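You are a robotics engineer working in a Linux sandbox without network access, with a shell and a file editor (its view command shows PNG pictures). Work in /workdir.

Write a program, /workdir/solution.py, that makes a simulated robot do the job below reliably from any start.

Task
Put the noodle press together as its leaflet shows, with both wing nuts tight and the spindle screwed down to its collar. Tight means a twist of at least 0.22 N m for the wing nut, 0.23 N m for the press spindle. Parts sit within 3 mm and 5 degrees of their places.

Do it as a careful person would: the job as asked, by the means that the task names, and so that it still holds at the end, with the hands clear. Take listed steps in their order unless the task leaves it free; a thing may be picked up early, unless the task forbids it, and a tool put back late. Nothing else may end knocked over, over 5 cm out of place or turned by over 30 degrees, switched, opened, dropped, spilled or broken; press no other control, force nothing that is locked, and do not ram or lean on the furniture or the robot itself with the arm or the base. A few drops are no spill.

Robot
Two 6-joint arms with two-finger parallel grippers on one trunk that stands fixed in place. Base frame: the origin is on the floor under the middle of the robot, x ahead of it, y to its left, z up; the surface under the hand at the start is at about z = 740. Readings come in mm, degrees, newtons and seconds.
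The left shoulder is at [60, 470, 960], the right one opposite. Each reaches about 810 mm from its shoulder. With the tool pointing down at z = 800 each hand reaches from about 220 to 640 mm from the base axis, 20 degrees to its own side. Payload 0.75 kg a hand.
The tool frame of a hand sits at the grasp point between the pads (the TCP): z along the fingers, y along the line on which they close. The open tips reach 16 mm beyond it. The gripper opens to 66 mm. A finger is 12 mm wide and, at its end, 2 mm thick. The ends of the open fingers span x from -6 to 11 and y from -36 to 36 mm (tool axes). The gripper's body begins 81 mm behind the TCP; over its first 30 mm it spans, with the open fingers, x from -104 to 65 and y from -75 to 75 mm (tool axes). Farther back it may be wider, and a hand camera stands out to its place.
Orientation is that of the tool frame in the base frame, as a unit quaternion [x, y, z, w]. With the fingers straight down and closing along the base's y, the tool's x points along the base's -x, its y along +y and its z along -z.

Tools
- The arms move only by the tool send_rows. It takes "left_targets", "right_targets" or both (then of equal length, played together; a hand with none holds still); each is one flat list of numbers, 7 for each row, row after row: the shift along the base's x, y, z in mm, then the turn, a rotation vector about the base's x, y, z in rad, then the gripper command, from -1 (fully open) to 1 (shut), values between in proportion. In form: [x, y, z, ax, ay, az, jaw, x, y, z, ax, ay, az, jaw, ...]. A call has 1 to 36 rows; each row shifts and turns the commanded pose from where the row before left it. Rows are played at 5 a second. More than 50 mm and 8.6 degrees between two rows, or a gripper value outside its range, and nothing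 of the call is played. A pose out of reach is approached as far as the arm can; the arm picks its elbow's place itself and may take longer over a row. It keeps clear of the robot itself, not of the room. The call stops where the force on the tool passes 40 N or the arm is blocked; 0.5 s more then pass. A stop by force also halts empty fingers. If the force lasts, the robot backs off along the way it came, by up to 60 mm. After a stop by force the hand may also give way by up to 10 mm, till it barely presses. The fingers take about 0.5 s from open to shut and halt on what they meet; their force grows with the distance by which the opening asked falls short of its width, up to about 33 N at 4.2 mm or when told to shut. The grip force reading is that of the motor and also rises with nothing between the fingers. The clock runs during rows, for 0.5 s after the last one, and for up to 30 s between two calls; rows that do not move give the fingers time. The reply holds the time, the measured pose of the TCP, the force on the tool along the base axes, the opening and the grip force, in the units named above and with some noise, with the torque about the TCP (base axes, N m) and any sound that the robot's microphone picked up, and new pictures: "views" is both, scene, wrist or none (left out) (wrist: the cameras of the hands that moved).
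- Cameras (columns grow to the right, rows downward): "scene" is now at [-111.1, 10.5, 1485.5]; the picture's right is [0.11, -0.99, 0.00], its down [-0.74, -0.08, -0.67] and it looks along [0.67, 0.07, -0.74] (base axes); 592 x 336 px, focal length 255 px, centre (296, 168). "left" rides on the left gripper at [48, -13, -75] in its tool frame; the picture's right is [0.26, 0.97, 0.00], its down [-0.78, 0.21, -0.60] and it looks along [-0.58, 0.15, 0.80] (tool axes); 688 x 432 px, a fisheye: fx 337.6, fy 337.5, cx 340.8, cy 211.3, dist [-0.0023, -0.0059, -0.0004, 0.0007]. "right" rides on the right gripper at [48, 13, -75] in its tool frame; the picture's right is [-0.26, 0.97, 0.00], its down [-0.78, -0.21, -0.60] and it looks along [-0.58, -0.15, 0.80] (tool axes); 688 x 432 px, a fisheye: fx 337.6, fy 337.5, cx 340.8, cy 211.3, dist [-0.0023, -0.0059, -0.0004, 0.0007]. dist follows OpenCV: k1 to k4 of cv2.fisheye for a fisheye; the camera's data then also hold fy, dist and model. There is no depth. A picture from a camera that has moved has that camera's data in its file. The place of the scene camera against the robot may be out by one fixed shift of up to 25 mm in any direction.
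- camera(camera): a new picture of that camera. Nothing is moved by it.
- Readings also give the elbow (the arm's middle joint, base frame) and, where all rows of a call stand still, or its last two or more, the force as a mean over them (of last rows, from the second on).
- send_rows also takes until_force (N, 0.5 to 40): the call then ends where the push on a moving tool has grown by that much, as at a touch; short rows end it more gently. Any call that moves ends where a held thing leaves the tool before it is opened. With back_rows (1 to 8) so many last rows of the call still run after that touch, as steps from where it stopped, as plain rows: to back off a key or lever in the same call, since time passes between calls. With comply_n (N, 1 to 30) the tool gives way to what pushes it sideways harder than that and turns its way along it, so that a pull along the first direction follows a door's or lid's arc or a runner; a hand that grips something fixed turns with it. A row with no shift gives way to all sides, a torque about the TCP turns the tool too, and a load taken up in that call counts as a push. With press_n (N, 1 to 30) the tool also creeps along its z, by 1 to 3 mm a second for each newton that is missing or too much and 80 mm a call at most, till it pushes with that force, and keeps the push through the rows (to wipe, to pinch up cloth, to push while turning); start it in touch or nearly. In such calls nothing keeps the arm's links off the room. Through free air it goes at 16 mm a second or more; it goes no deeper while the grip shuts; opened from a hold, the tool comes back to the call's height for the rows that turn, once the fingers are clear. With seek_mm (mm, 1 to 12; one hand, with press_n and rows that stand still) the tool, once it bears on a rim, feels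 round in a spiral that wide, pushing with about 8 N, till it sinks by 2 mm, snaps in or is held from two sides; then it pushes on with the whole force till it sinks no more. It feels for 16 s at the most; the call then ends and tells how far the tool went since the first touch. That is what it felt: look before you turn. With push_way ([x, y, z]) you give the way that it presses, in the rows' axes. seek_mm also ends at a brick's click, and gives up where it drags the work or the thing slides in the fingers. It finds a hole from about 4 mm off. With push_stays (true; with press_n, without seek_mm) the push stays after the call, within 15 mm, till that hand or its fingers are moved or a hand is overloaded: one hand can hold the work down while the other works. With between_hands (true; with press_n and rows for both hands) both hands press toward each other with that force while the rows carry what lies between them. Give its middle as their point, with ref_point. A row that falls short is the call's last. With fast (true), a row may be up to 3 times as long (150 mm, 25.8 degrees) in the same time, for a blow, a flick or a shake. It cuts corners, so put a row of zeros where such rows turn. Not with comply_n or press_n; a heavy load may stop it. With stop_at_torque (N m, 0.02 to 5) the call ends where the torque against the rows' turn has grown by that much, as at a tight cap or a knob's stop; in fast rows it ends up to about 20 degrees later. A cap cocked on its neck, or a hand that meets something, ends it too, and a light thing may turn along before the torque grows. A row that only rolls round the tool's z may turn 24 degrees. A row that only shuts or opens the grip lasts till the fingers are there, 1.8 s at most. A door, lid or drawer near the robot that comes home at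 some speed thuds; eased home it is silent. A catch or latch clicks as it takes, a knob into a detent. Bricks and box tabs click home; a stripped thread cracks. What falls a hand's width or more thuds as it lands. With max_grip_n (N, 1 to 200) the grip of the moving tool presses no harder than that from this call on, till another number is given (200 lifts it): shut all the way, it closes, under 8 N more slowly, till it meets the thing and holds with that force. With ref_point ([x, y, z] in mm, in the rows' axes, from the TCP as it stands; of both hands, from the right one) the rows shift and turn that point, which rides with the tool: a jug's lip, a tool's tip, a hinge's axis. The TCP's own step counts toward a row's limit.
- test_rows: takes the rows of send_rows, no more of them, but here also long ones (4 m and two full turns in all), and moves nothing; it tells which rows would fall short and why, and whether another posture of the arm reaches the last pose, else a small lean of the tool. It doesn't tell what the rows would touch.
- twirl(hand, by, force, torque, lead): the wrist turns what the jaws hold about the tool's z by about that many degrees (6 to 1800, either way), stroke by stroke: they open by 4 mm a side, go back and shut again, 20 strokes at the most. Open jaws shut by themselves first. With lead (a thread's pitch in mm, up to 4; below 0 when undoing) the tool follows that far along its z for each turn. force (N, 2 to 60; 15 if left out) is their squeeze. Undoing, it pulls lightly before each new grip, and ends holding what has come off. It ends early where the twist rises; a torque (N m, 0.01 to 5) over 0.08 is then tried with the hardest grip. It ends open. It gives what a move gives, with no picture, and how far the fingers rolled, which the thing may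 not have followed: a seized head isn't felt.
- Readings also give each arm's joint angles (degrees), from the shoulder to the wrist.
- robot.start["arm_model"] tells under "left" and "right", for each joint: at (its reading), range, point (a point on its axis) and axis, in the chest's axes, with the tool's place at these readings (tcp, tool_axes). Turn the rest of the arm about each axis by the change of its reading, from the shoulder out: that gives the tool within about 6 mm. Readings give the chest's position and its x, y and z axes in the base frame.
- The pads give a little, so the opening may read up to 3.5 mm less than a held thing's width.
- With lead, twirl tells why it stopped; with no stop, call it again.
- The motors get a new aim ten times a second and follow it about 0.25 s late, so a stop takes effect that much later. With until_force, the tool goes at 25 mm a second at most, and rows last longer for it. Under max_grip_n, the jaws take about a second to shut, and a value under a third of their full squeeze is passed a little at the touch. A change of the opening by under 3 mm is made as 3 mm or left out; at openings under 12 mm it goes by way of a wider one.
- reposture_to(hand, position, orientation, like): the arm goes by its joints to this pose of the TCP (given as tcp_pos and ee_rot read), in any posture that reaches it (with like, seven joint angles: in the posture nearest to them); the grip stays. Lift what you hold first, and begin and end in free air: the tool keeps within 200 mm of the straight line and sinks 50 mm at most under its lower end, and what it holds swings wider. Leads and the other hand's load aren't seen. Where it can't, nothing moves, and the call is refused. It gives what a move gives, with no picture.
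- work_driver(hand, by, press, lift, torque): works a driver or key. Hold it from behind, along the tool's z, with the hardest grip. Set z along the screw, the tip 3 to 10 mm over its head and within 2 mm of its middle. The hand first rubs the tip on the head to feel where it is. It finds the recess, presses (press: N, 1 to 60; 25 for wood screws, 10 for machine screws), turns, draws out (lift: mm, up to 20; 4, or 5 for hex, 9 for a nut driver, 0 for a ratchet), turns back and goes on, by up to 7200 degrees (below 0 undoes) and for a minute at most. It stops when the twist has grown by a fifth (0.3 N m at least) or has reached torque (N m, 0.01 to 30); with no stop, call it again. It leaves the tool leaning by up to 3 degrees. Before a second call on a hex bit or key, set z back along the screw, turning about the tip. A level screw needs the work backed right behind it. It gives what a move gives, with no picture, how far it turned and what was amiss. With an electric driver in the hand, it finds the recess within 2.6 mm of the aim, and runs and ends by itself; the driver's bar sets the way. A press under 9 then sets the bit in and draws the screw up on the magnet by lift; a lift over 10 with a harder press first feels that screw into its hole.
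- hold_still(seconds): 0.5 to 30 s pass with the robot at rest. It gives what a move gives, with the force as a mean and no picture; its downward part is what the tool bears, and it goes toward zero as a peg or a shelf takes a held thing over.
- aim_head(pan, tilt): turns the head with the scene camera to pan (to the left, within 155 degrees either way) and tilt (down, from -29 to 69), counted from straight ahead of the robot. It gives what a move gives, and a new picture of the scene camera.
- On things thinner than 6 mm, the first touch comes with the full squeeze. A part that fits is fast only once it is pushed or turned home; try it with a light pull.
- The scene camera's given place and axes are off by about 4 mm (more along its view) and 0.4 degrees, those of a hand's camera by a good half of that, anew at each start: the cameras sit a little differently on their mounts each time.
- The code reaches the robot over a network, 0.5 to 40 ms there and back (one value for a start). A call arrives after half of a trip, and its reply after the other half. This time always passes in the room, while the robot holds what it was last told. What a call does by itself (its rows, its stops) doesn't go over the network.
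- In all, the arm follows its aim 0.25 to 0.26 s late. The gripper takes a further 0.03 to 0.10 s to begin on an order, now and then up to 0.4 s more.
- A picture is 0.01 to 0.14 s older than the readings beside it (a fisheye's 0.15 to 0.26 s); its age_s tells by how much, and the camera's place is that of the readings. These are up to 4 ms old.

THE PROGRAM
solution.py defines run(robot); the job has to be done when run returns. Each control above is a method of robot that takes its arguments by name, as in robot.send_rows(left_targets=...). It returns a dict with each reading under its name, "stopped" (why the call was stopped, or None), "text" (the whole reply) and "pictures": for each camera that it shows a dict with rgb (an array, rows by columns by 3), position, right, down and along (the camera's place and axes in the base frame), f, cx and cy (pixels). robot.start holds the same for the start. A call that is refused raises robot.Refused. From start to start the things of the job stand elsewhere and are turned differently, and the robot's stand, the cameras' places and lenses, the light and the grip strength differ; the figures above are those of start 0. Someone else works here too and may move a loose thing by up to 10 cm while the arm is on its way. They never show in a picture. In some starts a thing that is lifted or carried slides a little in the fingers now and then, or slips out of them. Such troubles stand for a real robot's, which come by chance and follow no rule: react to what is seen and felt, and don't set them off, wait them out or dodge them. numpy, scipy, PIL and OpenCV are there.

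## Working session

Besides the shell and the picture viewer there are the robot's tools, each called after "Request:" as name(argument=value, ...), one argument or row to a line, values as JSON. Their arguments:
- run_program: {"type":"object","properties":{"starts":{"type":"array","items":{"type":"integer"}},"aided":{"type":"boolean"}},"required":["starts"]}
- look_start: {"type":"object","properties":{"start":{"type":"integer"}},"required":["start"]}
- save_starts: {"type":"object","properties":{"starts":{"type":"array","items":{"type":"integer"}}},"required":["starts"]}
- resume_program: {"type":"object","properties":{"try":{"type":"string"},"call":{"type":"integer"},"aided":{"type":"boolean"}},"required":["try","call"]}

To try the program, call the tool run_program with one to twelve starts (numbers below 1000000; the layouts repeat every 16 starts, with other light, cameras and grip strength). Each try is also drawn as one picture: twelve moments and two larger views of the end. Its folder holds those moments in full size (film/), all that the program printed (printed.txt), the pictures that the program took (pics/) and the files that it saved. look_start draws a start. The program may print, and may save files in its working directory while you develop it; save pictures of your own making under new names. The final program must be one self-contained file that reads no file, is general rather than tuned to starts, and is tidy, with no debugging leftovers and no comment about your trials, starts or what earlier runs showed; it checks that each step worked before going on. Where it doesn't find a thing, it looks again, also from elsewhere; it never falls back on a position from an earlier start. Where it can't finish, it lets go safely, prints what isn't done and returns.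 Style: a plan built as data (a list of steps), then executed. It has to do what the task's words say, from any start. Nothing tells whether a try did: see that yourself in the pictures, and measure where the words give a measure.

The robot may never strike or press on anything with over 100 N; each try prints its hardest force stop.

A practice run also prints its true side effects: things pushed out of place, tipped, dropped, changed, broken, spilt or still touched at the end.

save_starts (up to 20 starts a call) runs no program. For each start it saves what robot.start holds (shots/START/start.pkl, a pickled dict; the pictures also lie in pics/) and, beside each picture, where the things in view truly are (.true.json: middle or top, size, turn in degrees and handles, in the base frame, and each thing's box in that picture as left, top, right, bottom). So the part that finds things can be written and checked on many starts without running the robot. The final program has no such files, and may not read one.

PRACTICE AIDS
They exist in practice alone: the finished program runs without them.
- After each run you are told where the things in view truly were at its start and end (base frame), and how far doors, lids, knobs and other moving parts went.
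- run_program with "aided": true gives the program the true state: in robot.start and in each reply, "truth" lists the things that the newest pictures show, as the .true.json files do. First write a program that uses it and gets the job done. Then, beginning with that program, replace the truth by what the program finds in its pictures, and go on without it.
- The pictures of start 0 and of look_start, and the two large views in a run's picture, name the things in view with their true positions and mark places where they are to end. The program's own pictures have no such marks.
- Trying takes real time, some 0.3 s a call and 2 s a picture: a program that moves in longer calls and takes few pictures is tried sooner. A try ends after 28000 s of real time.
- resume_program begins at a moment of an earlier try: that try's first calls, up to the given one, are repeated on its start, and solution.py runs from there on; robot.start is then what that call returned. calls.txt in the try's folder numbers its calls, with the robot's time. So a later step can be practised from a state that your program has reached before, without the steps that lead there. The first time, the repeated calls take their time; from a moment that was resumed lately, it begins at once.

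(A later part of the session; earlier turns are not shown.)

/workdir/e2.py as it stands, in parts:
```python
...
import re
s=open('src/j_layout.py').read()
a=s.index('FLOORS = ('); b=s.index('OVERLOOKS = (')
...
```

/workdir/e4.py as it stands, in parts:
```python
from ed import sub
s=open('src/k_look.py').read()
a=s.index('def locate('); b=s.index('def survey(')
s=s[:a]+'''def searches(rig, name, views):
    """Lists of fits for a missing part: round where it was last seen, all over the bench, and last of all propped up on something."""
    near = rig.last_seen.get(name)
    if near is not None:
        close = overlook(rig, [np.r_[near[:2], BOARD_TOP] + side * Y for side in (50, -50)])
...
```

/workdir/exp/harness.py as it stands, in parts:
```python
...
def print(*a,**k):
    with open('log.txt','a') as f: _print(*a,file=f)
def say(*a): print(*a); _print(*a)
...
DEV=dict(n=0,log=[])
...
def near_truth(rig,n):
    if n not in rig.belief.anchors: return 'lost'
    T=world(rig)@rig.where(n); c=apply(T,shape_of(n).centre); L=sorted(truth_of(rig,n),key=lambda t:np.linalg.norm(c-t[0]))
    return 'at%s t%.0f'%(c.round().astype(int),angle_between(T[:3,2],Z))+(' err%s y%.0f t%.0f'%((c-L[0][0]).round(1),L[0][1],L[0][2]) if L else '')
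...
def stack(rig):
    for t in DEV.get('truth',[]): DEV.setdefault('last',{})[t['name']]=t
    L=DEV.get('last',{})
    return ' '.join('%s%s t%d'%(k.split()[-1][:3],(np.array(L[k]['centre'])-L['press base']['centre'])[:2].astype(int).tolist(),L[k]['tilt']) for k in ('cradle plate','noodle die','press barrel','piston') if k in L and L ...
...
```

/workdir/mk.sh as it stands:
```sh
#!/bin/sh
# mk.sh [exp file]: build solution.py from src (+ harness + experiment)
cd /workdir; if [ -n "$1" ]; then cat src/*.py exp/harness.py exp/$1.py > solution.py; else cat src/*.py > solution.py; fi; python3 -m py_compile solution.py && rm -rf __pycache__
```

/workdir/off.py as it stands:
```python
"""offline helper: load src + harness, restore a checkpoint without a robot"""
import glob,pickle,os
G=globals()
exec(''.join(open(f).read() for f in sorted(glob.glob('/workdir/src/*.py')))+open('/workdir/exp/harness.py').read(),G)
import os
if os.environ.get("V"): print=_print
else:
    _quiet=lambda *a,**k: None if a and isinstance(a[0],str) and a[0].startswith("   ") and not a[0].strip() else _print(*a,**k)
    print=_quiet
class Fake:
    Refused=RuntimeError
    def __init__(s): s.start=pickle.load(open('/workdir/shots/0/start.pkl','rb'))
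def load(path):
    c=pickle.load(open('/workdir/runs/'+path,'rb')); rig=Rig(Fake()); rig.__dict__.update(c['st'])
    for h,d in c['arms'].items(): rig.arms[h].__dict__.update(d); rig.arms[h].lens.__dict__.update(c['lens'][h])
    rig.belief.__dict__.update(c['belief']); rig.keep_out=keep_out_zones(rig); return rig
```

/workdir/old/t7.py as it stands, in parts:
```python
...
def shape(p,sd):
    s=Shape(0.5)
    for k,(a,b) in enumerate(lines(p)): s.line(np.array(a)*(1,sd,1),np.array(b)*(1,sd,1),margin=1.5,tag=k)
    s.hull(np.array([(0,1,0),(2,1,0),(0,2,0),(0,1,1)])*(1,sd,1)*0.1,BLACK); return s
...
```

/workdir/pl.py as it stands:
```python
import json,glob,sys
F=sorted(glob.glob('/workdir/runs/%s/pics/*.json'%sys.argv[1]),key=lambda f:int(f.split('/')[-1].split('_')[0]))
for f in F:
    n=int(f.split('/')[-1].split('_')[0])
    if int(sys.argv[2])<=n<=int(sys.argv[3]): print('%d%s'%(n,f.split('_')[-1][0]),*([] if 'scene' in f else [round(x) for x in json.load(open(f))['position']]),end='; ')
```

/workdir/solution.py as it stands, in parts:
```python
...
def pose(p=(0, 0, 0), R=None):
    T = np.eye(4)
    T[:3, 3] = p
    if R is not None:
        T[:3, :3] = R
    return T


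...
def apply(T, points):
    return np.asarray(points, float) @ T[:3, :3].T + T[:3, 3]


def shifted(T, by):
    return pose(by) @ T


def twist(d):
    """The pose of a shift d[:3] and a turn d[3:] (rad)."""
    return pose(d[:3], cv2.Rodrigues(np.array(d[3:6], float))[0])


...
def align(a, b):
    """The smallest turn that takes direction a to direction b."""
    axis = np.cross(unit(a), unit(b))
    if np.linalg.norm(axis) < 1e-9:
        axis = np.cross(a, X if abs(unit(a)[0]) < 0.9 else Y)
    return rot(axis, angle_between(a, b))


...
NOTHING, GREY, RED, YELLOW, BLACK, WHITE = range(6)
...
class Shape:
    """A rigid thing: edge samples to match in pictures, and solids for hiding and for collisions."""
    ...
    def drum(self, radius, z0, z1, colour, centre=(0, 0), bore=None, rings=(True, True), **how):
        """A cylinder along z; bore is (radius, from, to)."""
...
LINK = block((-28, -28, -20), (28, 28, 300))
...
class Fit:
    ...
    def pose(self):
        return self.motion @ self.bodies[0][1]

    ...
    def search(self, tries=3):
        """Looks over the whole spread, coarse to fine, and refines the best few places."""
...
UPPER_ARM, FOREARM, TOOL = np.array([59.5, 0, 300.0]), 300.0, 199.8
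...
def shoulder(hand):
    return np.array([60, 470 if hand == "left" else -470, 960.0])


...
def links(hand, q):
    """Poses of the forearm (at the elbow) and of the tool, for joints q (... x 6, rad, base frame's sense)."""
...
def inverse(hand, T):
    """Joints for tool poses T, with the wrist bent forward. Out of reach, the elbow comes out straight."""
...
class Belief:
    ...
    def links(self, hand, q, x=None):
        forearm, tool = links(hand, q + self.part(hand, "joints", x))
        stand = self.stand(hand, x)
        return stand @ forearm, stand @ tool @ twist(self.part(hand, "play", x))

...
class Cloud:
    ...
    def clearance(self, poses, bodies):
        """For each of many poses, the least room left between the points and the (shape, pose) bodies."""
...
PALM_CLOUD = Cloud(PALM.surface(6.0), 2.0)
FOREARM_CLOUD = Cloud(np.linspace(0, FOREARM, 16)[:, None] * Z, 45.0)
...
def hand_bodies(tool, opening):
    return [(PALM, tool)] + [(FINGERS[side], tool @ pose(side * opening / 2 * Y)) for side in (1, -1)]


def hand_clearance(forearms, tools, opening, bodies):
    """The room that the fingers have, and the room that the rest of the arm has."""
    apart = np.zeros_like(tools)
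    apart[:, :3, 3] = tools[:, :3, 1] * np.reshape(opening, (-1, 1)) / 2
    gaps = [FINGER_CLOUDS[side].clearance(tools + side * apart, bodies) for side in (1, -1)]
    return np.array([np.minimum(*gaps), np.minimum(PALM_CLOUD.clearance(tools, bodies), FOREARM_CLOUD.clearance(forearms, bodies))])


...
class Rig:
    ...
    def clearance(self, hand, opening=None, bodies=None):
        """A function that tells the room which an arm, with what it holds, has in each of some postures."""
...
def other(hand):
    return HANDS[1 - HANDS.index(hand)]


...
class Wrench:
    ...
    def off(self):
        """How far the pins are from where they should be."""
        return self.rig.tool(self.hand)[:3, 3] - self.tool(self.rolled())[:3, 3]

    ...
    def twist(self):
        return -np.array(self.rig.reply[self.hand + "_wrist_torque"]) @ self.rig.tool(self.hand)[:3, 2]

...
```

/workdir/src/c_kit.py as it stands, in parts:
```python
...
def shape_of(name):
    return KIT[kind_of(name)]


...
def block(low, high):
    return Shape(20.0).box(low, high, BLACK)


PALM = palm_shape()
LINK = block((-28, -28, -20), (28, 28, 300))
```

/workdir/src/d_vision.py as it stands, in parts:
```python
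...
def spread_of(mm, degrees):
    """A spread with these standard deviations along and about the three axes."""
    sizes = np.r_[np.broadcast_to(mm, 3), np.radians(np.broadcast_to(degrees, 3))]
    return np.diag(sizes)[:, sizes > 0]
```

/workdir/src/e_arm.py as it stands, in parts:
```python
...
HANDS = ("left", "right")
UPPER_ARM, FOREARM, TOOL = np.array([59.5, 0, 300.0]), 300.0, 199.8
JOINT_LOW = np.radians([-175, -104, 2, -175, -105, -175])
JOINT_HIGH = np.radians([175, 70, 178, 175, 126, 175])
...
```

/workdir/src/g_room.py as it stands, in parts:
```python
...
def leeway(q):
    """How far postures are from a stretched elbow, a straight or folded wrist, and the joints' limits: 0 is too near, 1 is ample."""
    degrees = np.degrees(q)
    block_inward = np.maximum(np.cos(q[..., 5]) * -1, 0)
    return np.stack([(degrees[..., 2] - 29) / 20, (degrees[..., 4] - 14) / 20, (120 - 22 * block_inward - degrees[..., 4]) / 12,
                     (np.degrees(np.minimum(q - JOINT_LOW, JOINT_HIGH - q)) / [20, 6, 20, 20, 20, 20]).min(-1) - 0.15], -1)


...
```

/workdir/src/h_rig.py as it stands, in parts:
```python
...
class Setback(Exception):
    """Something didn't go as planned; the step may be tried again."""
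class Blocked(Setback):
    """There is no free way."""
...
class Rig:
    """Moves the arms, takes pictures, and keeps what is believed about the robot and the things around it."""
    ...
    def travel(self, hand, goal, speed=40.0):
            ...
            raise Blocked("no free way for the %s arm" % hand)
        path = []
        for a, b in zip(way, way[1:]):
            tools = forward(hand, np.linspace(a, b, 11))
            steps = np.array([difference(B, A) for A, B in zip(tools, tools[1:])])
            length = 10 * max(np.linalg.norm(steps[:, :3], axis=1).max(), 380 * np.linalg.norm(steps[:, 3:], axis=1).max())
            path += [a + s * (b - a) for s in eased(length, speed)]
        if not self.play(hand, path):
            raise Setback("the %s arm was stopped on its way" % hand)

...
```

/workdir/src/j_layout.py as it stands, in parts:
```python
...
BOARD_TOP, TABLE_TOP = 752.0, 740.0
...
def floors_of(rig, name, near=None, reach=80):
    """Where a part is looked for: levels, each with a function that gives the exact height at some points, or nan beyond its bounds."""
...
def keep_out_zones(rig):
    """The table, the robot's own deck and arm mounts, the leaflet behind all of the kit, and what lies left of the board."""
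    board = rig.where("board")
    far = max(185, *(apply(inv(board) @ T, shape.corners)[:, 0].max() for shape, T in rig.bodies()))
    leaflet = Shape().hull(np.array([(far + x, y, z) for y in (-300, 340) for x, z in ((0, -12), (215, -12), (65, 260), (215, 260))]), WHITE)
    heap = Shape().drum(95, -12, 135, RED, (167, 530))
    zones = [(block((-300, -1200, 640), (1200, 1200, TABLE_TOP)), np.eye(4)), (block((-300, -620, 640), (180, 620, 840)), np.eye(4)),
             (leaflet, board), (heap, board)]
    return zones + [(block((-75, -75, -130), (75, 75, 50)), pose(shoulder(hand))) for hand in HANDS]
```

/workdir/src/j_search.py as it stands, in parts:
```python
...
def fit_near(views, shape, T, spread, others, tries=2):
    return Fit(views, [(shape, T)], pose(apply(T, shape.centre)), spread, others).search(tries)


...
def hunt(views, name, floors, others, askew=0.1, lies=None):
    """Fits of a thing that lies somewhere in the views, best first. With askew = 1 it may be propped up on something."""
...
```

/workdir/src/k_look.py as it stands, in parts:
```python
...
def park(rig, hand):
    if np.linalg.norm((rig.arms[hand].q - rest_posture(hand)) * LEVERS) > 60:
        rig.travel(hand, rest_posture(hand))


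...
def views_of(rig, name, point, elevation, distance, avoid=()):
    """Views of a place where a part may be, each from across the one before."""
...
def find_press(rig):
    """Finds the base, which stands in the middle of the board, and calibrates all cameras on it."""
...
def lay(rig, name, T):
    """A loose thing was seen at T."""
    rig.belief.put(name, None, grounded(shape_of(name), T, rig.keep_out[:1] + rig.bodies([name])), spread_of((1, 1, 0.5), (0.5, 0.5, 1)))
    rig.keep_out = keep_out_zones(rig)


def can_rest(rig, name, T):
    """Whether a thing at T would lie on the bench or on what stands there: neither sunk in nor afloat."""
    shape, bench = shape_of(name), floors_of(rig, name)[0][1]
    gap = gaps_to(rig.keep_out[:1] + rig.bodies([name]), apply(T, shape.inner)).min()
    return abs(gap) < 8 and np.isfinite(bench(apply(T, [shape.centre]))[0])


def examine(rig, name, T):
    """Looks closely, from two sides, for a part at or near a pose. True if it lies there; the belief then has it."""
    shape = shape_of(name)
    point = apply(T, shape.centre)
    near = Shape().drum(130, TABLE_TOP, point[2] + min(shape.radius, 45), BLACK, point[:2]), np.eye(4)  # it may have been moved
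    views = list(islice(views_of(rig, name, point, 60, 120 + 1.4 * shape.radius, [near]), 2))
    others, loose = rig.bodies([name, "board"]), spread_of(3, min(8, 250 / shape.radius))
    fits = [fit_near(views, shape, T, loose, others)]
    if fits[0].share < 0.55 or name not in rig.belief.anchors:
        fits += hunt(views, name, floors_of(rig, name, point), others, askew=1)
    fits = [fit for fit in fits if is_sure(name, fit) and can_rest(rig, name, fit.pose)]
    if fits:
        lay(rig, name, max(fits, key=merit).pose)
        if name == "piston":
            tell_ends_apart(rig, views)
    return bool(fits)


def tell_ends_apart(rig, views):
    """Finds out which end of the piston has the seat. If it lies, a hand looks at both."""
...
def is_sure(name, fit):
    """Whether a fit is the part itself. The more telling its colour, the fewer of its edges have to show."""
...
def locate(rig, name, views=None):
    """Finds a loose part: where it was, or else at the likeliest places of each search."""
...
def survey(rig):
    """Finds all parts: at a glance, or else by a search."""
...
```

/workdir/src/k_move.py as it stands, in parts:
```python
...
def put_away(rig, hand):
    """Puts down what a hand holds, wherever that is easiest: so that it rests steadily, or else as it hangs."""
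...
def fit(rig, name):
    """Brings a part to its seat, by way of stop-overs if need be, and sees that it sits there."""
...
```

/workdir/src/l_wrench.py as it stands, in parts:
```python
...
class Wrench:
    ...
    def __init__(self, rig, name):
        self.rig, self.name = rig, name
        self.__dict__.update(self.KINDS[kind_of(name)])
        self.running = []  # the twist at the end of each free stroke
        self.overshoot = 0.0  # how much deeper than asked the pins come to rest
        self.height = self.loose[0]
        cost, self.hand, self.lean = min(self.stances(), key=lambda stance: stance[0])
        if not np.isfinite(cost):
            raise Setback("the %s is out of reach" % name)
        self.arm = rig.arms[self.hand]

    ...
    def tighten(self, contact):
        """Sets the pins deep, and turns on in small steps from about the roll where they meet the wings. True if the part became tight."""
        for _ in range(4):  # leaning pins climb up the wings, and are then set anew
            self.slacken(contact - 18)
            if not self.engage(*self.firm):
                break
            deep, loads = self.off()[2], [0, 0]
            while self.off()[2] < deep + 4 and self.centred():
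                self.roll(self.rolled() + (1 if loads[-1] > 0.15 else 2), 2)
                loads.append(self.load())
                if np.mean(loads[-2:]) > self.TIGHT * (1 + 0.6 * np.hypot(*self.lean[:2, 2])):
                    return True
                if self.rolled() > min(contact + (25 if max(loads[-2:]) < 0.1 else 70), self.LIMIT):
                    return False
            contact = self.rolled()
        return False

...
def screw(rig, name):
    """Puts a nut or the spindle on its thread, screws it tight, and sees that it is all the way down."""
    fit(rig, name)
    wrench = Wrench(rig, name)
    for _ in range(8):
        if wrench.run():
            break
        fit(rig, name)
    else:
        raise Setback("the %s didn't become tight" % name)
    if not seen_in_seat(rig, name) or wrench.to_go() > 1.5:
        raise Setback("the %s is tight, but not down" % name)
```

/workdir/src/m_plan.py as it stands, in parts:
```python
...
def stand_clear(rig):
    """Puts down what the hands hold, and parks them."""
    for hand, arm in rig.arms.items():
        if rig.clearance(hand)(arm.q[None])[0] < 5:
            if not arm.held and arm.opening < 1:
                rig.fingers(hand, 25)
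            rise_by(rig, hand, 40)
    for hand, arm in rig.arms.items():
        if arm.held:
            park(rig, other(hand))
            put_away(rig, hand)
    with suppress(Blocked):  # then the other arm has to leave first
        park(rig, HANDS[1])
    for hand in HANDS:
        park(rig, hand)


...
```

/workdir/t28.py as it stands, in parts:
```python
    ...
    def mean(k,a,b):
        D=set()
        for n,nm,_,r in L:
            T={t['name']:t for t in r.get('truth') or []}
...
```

```bash
cd /workdir && cp old/solution_final2.py solution.py && cat > t43.py <<'E'
exec(open('/workdir/off.py').read())
import re
ROOMY=200
def bodies(hand,q,w=66):
    f,t=links(hand,q); return hand_bodies(t,w)+[(LINK,f),(LINK,pose(shoulder(hand),align(Z,f[:3,3]-shoulder(hand))))]
D=[d for f in sorted(glob.glob('runs/065_*/probes.pkl')) for d in pickle.load(open(f,'rb'))]
R=[];M=[]
for hand,T,d,qo,text in D:
    m=re.search(r'\(row (\d+): ([^;]*); short by ([0-9.]+)',text)
    if not m: continue
    n,why,short=int(m[1]),m[2],float(m[3]); q=inverse(hand,shifted(T,d*(n-short/5)))
    f,t=links(hand,q[None]); B=bodies(other(hand),qo)
    if 'other arm' in why:
        row=[]
        for b in (B[1:3],B[:1],B[3:]):
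            row+=[hand_clearance(f,t,66,b)[0,0],PALM_CLOUD.clearance(t,b)[0],FOREARM_CLOUD.clearance(f,b)[0]]
        R.append(row)
    if 'body' in why: M.append((hand,q))
R=np.array(R); names=[a+'>'+b for b in ('fing','palm','link') for a in ('fing','palm','fore')]
print(len(R),len(M))
for k,nm in enumerate(names):
    s=np.sort(R[R.argmin(1)==k].min(1))
    if len(s): print(nm,len(s),np.percentile(s,[0,25,50,75,90,100]).round())
for hand,q in M[:30]:
    f,t=links(hand,q[None]); mast=(Shape().drum(1,800,1500,BLACK,(-180,0)),np.eye(4))
    print(hand,np.degrees(q).round(),apply(t[0],-TOOL*Z).round(),hand_clearance(f,t,66,[mast]).ravel())
E
python3 t43.py
```

```text
196 27
fing>fing 5 [-20. -16. -16. -10.  -8.  -7.]
palm>fing 8 [-16. -15. -12. -10.  -8.  -5.]
fore>fing 3 [-32. -26. -20. -14. -10.  -7.]
fing>palm 40 [-21.  -7.  -2.   2.   6.   9.]
palm>palm 49 [-19. -15.  -8.  -5.   0.   2.]
fore>palm 48 [-39. -24. -18. -12.  -6.   3.]
fing>link 18 [-4. -2.  3.  6.  8.  9.]
palm>link 22 [-20.  -6.  -1.   7.  15.  18.]
fore>link 3 [-24. -20. -16. -13. -11. -10.]
right [ 94.  31.  71.  73.  94. -91.] [  24.   28. 1125.] [16 65]
right [ 94.  31.  71.  73.  94. -91.] [  24.   28. 1125.] [16 65]
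right [100.  38.  65.  35.  86.  -0.] [ -33.   46. 1094.] [-1 19]
right [ 98.  34.  84.  37.  74. -11.] [ -10.    8. 1031.] [22 36]
right [102.  26.  75.  36.  85.   2.] [ -42.   -1. 1142.] [4 3]
right [103.  20.  83.  55.  44.  50.] [ -44.  -32. 1153.] [2 0]
right [104.  27.  81.  60.  40.  44.] [ -58.  -11. 1105.] [-1 -1]
left [-102.   27.   64.  -31.   68.   76.] [ -42.   -7. 1196.] [15 10]
left [-103.   31.   67.  -32.   62.   78.] [ -56.  -19. 1147.] [ 0 17]
left [-105.   38.   80. -108.   39.  -17.] [ -66.  -11. 1020.] [23  3]
left [-101.   26.   94. -108.   43.  -14.] [ -24.   34. 1050.] [ 0 12]
left [-102.   20.   39.  -36.   65.  -37.] [ -30.   61. 1372.] [ 3 15]
left [-103.   19.   65.  -33.   81.  116.] [ -44.   31. 1259.] [ 6 19]
left [-105.   31.   37.  -32.   93.  106.] [ -67.    6. 1302.] [ 3 14]
left [-104.   22.   57.  -32.   84.  113.] [ -51.   23. 1276.] [ 6 18]
right [ 98.  27.  51.  59.  68. -78.] [ -11.    7. 1262.] [ 0 24]
left [ -99.   12.  107. -120.   56. -113.] [   1.   91. 1097.] [ 3 77]
left [ -99.   10.  100. -114.   52. -123.] [  -4.   83. 1147.] [ 1 69]
left [ -86.   48.   53.    7.   64. -115.] [ 101.  -86. 1056.] [200 200]
left [ -89.   43.   63.    9.   60. -119.] [  67.  -67. 1057.] [200 200]
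left [-110.   17.   78.   32.   62.   72.] [ -94.   55. 1205.] [91  5]
left [-111.   17.   88.   36.   54.   65.] [ -99.   65. 1151.] [83  5]
left [-95.  15.  84. -81.  58. -66.] [  21.   38. 1186.] [ 6 57]
left [-100.    8.  104.  -91.   53.  -51.] [  -4.   96. 1135.] [14 58]
right [ 95.  33. 101. 171.  17. -87.] [ 20. -41. 970.] [163 127]
left [-96.  29.  54. -80.  74. -60.] [   9.  -25. 1224.] [10 44]
left [-97.  31.  56. -80.  72. -58.] [   1.  -30. 1208.] [ 9 36]
```

```bash
cd /workdir
python3 - <<'E'
import cv2,glob,numpy as np,json
ims=[]
for n in (130,132,137,22):
    f=glob.glob('/workdir/runs/061_start1054/pics/%03d_*.png'%n)[0]; ims.append(cv2.imread(f)); j=json.load(open(f[:-3]+'json')); d=np.array(j['position'])-[326,77,760]
    print(n,j['position'],'elev %.0f az %.0f dist %.0f'%(np.degrees(np.arctan2(d[2],np.hypot(*d[:2]))),np.degrees(np.arctan2(d[1],d[0])),np.linalg.norm(d)))
cv2.imwrite('/workdir/pics/a.png',np.vstack([np.hstack(ims[:2]),np.hstack(ims[2:])]))
E
cat runs/061_start1054/printed.txt; python3 pl.py 061_start1054 395 470
```

```text
130 [278.1, 141.5, 896.4] elev 60 az 127 dist 158
132 [243.2, 42.3, 901.8] elev 58 az -157 dist 168
137 [307.3, 77.4, 1071.1] elev 87 az 179 dist 312
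22 [457.1, 39.6, 1073.0] elev 66 az -16 dist 341
Done: find the press.
Done: find the parts.
Done: fetch parts that will be hard to reach.
Done: slide the cradle plate down the rods.
Setback at 'set the die in the cradle, cup up': the die is nowhere to be seen.
Setback at 'set the die in the cradle, cup up': the die is nowhere to be seen.
Setback at 'set the die in the cradle, cup up': the die is nowhere to be seen.
Setback at 'set the die in the cradle, cup up': the die is nowhere to be seen.
Setback at 'set the die in the cradle, cup up': the die is not where it was.
Done: set the die in the cradle, cup up.
Done: stand the barrel in the die.
Done: drop the piston into the barrel, seat up.
Done: see that the barrel stands in the middle.
Done: put the first sleeve on its rod.
Done: put the second sleeve on its rod.
Done: lay the cross bar on the sleeves.
Setback at 'screw the first wing nut tight': the nut left has slipped out of the fingers.
Done: screw the first wing nut tight.
Setback at 'screw the second wing nut tight': the nut right has slipped out of the fingers.
Done: screw the second wing nut tight.
Done: screw the spindle down to its collar.
396r 376 -516 941; 400l 515 496 888; 403l 534 387 919; 406r 372 -7 1187; 410l 359 186 1147; 412l 306 78 1072; 414s; 416l 276 142 897; 418l 243 42 903; 421r 479 -360 955; 423r 489 -239 919; 426l 478 498 1048; 428l 546 231 1069; 431l 457 38 1073; 435r 471 -404 1069; 437r 535 -171 1068; 439s; 441l 259 510 903; 444l 365 492 937; 446l 503 431 1066; 448l 483 388 1054; 450l 522 192 1047; 453r 392 -236 1070; 456r 645 -480 1054; 458s; 460l 292 254 909; 462l 226 168 914; 464l 399 106 846; 466l 400 107 816; 469r 450 -95 1104; 
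```

View /workdir/pics/a.png

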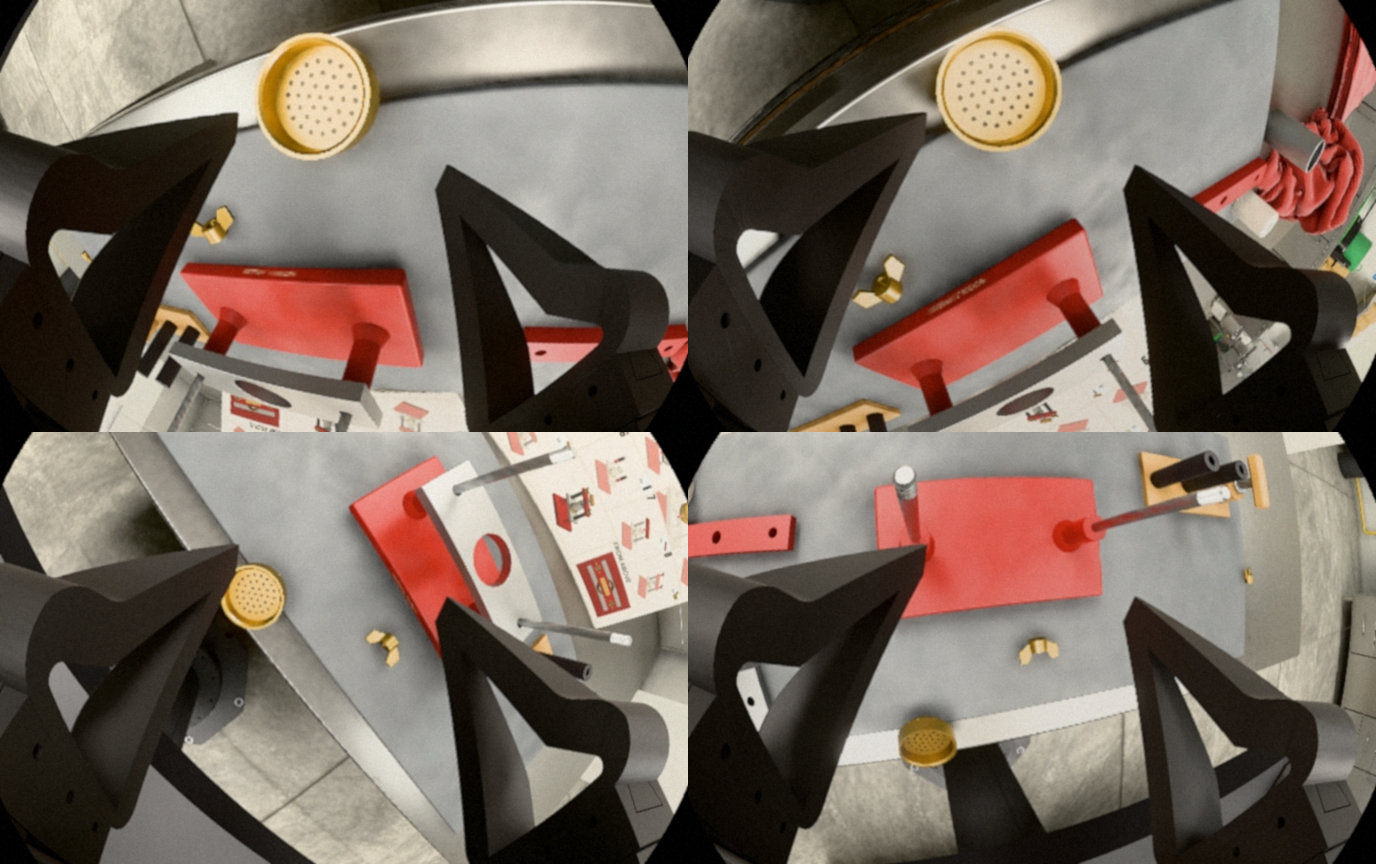

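```bash
cd /workdir && cat ed.py && rm -rf old/src_final2 && cp -r src old/src_final2 && python3 - <<'E'
def sub(f,a,b):
    s=open('src/'+f).read(); assert s.count(a)==1,(f,a,s.count(a)); open('src/'+f,'w').write(s.replace(a,b))
sub('k_look.py','''    shape = shape_of(name)
    point = apply(T, shape.centre)
    near = Shape().drum(130, TABLE_TOP, point[2] + min(shape.radius, 45), BLACK, point[:2]), np.eye(4)  # it may have been moved
    views = list(islice(views_of(rig, name, point, 60, 120 + 1.4 * shape.radius, [near]), 2))
    others, loose = rig.bodies([name, "board"]), spread_of(3, min(8, 250 / shape.radius))
    fits = [fit_near(views, shape, T, loose, others)]
    if fits[0].share < 0.55 or name not in rig.belief.anchors:
        fits += hunt(views, name, floors_of(rig, name, point), others, askew=1)
    fits = [fit for fit in fits if is_sure(name, fit) and can_rest(rig, name, fit.pose)]
    if fits:
        lay(rig, name, max(fits, key=merit).pose)
        if name == "piston":
            tell_ends_apart(rig, views)
    return bool(fits)
''','''    shape, views = shape_of(name), []
    point = apply(T, shape.centre)
    near = Shape().drum(130, TABLE_TOP, point[2] + min(shape.radius, 45), BLACK, point[:2]), np.eye(4)  # it may have been moved
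    for elevation, count in ((60, 2), (88, 1)):  # also from above, if its edges show but glare hides its colour
        views += islice(views_of(rig, name, point, elevation, 120 + 1.4 * shape.radius, [near]), count)
        others, loose = rig.bodies([name, "board"]), spread_of(3, min(8, 250 / shape.radius))
        fits = [fit_near(views, shape, T, loose, others)]
        if fits[0].share < 0.55 or name not in rig.belief.anchors:
            fits += hunt(views, name, floors_of(rig, name, point), others, askew=1)
        fits = [fit for fit in fits if can_rest(rig, name, fit.pose)]
        sure = [fit for fit in fits if is_sure(name, fit)]
        if sure or not any(fit.support > 100 and fit.share > 0.27 for fit in fits):
            break
    if sure:
        lay(rig, name, max(sure, key=merit).pose)
        if name == "piston":
            tell_ends_apart(rig, views)
    return bool(sure)
''')
sub('c_kit.py','LINK = block((-28, -28, -20), (28, 28, 300))','LINK = block((-42, -42, -20), (42, 42, 310))  # with the margin that the robot itself keeps between its arms')
sub('j_layout.py','"""The table, the robot\'s own deck and arm mounts,','"""The table, the robot\'s own deck, mast and arm mounts,')
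sub('j_layout.py','''             (leaflet, board), (heap, board)]''','''             (block((-300, -90, 840), (-110, 90, 1600)), np.eye(4)), (leaflet, board), (heap, board)]''')
sub('g_room.py','''    """How far postures are from a stretched elbow, a straight or folded wrist, and the joints' limits: 0 is too near, 1 is ample."""
    degrees = np.degrees(q)
    block_inward = np.maximum(np.cos(q[..., 5]) * -1, 0)
    return np.stack([(degrees[..., 2] - 29) / 20, (degrees[..., 4] - 14) / 20, (120 - 22 * block_inward - degrees[..., 4]) / 12,
                     (np.degrees(np.minimum(q - JOINT_LOW, JOINT_HIGH - q)) / [20, 6, 20, 20, 20, 20]).min(-1) - 0.15], -1)
''','''    """How far postures are from a stretched elbow, a wrist that is straight, folded or over the shoulder, and the joints' limits.

    0 is too near, 1 is ample.
    """
    degrees = np.degrees(q)
    block_inward = np.maximum(np.cos(q[..., 5]) * -1, 0)
    wrist_out = UPPER_ARM[0] * np.cos(q[..., 1]) + UPPER_ARM[2] * np.sin(q[..., 1]) + FOREARM * np.sin(q[..., 1] + q[..., 2])
    to_limits = np.degrees(np.minimum(q - JOINT_LOW, JOINT_HIGH - q)) / [20, 6, 20, 20, 20, 20]
    return np.stack([(degrees[..., 2] - 29) / 20, (degrees[..., 4] - 14) / 20, (120 - 22 * block_inward - degrees[..., 4]) / 12,
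                     (wrist_out - 50) / 30, to_limits.min(-1) - 0.15], -1)
''')
sub('h_rig.py','''            raise Setback("the %s arm was stopped on its way" % hand)''','''            if self.reply["stopped"]:
                raise Setback("the %s arm was stopped on its way (%s)" % (hand, self.reply["stopped"]))
            raise Blocked("the %s arm can't go that way" % hand)''')
sub('m_plan.py','''        if arm.held:
            park(rig, other(hand))
            put_away(rig, hand)
    with suppress(Blocked):  # then the other arm has to leave first
        park(rig, HANDS[1])
''','''        if arm.held:
            with suppress(Blocked):  # then this arm has to leave first
                park(rig, other(hand))
            put_away(rig, hand)
    with suppress(Blocked):
        park(rig, HANDS[1])
''')
sub('l_wrench.py','''        self.height = self.loose[0]
        cost,''','''        self.height, self.felt = self.loose[0], 0.0  # felt: the load at the end of the last tightening
        cost,''')
sub('l_wrench.py','''                if np.mean(loads[-2:]) > self.TIGHT * (1''','''                self.felt = np.mean(loads[-2:])
                if self.felt > self.TIGHT * (1''')
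sub('l_wrench.py','''        raise Setback("the %s is tight, but not down" % name)
''','''        raise Setback("the %s is tight, but not down" % name)
    print("The %s is down, and took a twist of %.2f N m." % (name, wrench.felt))
''')
E
grep -n "LINK\|keep_out\[" src/*.py | cut -c1-170
cat > exp/glare.py <<'E'
def main(robot):
    rig=Rig(robot); find_press(rig); survey(rig)
    for n in ('die','die','cradle','bar','barrel','piston','nut left','nut right'):
        c=DEV['n']
        try: locate(rig,n); say(n,DEV['n']-c,near_truth(rig,n))
        except Setback as e: say(n,e)
    stand_clear(rig)
E
./mk.sh glare
```

```text
def sub(f,a,b):
    f='/workdir/'+(f if '/' in f else 'src/'+f+'.py')
    s=open(f).read(); assert s.count(a)==1,(f,a,s.count(a)); open(f,'w').write(s.replace(a,b))
src/c_kit.py:96:LINK = block((-42, -42, -20), (42, 42, 310))  # with the margin that the robot itself keeps between its arms
src/h_rig.py:163:        return hand_bodies(tool, arm.width) + [(LINK, forearm), (LINK, upper)]
src/i_grasps.py:227:    return on_board & (PART_CLOUDS[kind_of(name)].clearance(poses, rig.keep_out[1:] + rig.bodies([name, "board"])) > 8)
src/i_grasps.py:235:    bodies = rig.keep_out[1:] + rig.bodies([name, "board"])
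src/i_grasps.py:260:    corners, around = apply(T, shape_of(name).corners) - middle, rig.keep_out[1:] + rig.bodies([name, "board"])
src/k_look.py:129:    rig.belief.put(name, None, grounded(shape_of(name), T, rig.keep_out[:1] + rig.bodies([name])), spread_of((1, 1, 0.5), (0.5, 0.5, 1)))
src/k_look.py:136:    gap = gaps_to(rig.keep_out[:1] + rig.bodies([name]), apply(T, shape.inner)).min()
```

Request:
run_program(
  starts=[1054,1043],
  aided=true,
)

```text
start 1054: the program ran to its end; ended at 254 s after 67 calls; force stops 0; side effects: none; picture: runs/066_start1054/film.png
truly, at the start (base frame, mm): cradle plate middle [385.0, 322.0, 759.0], turned -85.0 degrees; noodle die middle [326.0, 77.0, 760.0], turned -18.0 degrees; press barrel middle [531.0, 398.0, 777.0], turned -179.0 degrees; piston middle [622.0, 334.0, 781.0], turned 162.0 degrees; spacer sleeve middle [577.0, -207.0, 807.0], turned -90.0 degrees; spacer sleeve middle [577.0, -257.0, 807.0], turned -90.0 degrees; cross bar middle [554.0, 266.0, 760.0], turned 81.0 degrees; wing nut middle [460.0, -389.0, 750.0], turned 97.0 degrees; wing nut middle [399.0, -45.0, 761.0], turned -86.0 degrees; press spindle middle [577.0, -315.0, 803.0], turned 0.0 degrees; press base middle [507.0, -10.0, 857.0], turned -90.0 degrees; noodle press board middle [507.0, -10.0, 746.0], turned -90.0 degrees
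truly, at the end (base frame, mm): cradle plate middle [385.0, 322.0, 759.0], turned -85.0 degrees; noodle die middle [326.0, 77.0, 760.0], turned -18.0 degrees; press barrel middle [531.0, 398.0, 777.0], turned -179.0 degrees; piston middle [622.0, 334.0, 781.0], turned 162.0 degrees; spacer sleeve middle [577.0, -207.0, 807.0], turned -90.0 degrees; spacer sleeve middle [577.0, -257.0, 807.0], turned -90.0 degrees; cross bar middle [554.0, 266.0, 760.0], turned 81.0 degrees; wing nut middle [460.0, -389.0, 750.0], turned 97.0 degrees; wing nut middle [399.0, -45.0, 761.0], turned -86.0 degrees; press spindle middle [577.0, -315.0, 803.0], turned 0.0 degrees; drying stand middle [577.0, -265.0, 775.0], turned -90.0 degrees
die 6 at[325  77 760] t24 err[-0.9  0.3  0.3] y-18 t25
die 6 at[325  77 760] t24 err[-1.   0.4  0.3] y-18 t25
cradle 5 at[385 322 759] t0 err[-0.4  0.3  0.1] y-85 t0
bar 5 at[554 267 760] t0 err[-0.3  0.7  0.2] y81 t0
barrel 4 at[531 399 778] t0 err[-0.3  1.3  0.7] y-179 t0
piston 5 at[622 335 781] t0 err[ 0.1  0.7 -0.1] y162 t0
nut left 6 at[399 -44 761] t90 err[0.3 0.9 0.1] y-86 t90
nut right 6 at[ 460 -390  750] t87 err[-0.4 -0.7 -0.2] y97 t88
real 257 s, cpu 91, calls 67, 304 MB

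start 1043: the program ran to its end; ended at 262 s after 69 calls; force stops 0; side effects: none; picture: runs/066_start1043/film.png
truly, at the start (base frame, mm): cradle plate middle [276.0, 287.0, 759.0], turned -110.0 degrees; noodle die middle [256.0, -68.0, 764.0], turned 1.0 degrees; press barrel middle [443.0, 227.0, 789.0], turned -14.0 degrees; piston middle [438.0, 337.0, 781.0], turned 103.0 degrees; spacer sleeve middle [477.0, -207.0, 807.0], turned -90.0 degrees; spacer sleeve middle [477.0, -257.0, 807.0], turned -90.0 degrees; cross bar middle [375.0, 318.0, 760.0], turned 86.0 degrees; wing nut middle [221.0, 31.0, 748.0], turned -109.0 degrees; wing nut middle [394.0, -243.0, 761.0], turned -118.0 degrees; press spindle middle [477.0, -315.0, 803.0], turned 0.0 degrees; press base middle [407.0, -10.0, 857.0], turned -90.0 degrees; noodle press board middle [407.0, -10.0, 746.0], turned -90.0 degrees; drying stand middle [477.0, -265.0, 775.0], turned -90.0 degrees; noodle press leaflet middle [722.0, -20.0, 873.0], turned -91.0 degrees
truly, at the end (base frame, mm): cradle plate middle [276.0, 287.0, 759.0], turned -110.0 degrees; noodle die middle [256.0, -68.0, 764.0], turned 1.0 degrees; press barrel middle [443.0, 227.0, 789.0], turned -14.0 degrees; piston middle [438.0, 337.0, 781.0], turned 103.0 degrees; spacer sleeve middle [477.0, -207.0, 807.0], turned -90.0 degrees; spacer sleeve middle [477.0, -257.0, 807.0], turned -90.0 degrees; cross bar middle [375.0, 318.0, 760.0], turned 86.0 degrees; wing nut middle [221.0, 31.0, 748.0], turned -109.0 degrees; wing nut middle [394.0, -243.0, 761.0], turned -118.0 degrees; press spindle middle [477.0, -315.0, 803.0], turned 0.0 degrees; drying stand middle [477.0, -265.0, 775.0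], turned -90.0 degrees; staff t-shirt middle [574.0, 523.0, 784.0], its own corners (two of the hem, then the upper outer ends) [[480.0, 514.0, 744.0], [584.0, 542.0, 742.0], [493.0, 393.0, 752.0], [504.0, 582.0, 741.0]], the middle of its top edge [685.0, 490.0, 745.0], 12% lying open
die 5 at[256 -68 764] t0 err[-0.3 -0.2  0.2] y1 t0
die 4 at[256 -68 764] t0 err[-0.3 -0.2  0. ] y1 t0
cradle 7 at[276 287 759] t0 err[-0.  -0.1  0.2] y-110 t0
bar 4 at[375 319 760] t0 err[0.5 0.6 0. ] y86 t0
barrel 5 at[444 227 790] t0 err[ 0.6 -0.2  0.7] y-14 t0
piston 6 at[438 337 781] t0 err[ 0.2  0.4 -0.2] y103 t0
nut left 4 at[219  30 748] t122 err[-1.8 -1.3  0.4] y-109 t124
nut right 5 at[ 394 -244  761] t90 err[ 0.2 -0.9  0.2] y-118 t90
real 268 s, cpu 95, calls 69, 366 MB
```

```bash
cd /workdir && grep -B8 "^die 6" runs/066_start1054/log.txt | cut -c1-200 | head -12; ./mk.sh && cp solution.py old/solution_final3.py && python3 -m pyflakes solution.py 2>&1 | head; awk 'length>145' solution.py | wc -l; head -30 solution.py; grep -n -i "truth\|open(\|pickle\|trial\|start [0-9]" solution.py
```

```text
    lay nut right at[401 -44 761] t91 err[1.5 1.  0.1] y-86 t90 dz0.5 
 #25 look left | base 0.70/235 z1.1 | board 0.67/35 z1.0
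 #27 look left | base 0.74/247 z1.2 | board 0.66/41 z1.0
    hunt die 19/0.34[309  75 772] -2/0.30[325  76 743] 
 #29 look left | base 0.69/195 z1.5 | board 0.78/48 z1.1
    hunt die 100/0.39[323  79 745] -48/0.25[315  79 744] 
    lay die at[325  77 760] t24 err[-0.9  0.3  0.3] y-18 t25 dz4.5 
    examine die True (4s)
die 6 at[325  77 760] t24 err[-0.9  0.3  0.3] y-18 t25
 #31 look left | base 0.75/248 z0.8 | board 0.67/43 z1.0
 #33 look left | base 0.72/241 z0.8 | board 0.65/35 z0.8
    hunt die 23/0.33[322  80 745] -16/0.27[313  77 774] 
python3.13: No module named pyflakes
3
"""Puts the noodle press together. The steps are listed in PLAN, at the end.

Things are found by fitting models of their edges to the pictures. One belief holds where they are and how far the arms and
cameras are off their readings, and each picture corrects it. One hand brings a part to its seat while the other looks on;
nuts and spindle are then turned with the fingers as a pin wrench. Each step is checked by sight, and tried again if need be.
"""
from contextlib import suppress
from functools import cached_property, partial
from itertools import islice, product

import cv2
import numpy as np
from scipy.spatial import ConvexHull, cKDTree
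from scipy.spatial.distance import cdist
from scipy.spatial.transform import Rotation

# ------------------------------------------------------------------ geometry
# Lengths are in mm. A pose is a 4 x 4 matrix.
X, Y, Z = np.eye(3)


def unit(v):
    v = np.asarray(v, float)
    return v / np.maximum(np.linalg.norm(v, axis=-1, keepdims=True), 1e-12)


def rot(axis, degrees):
    return Rotation.from_rotvec(unit(axis) * np.radians(degrees)).as_matrix()
```

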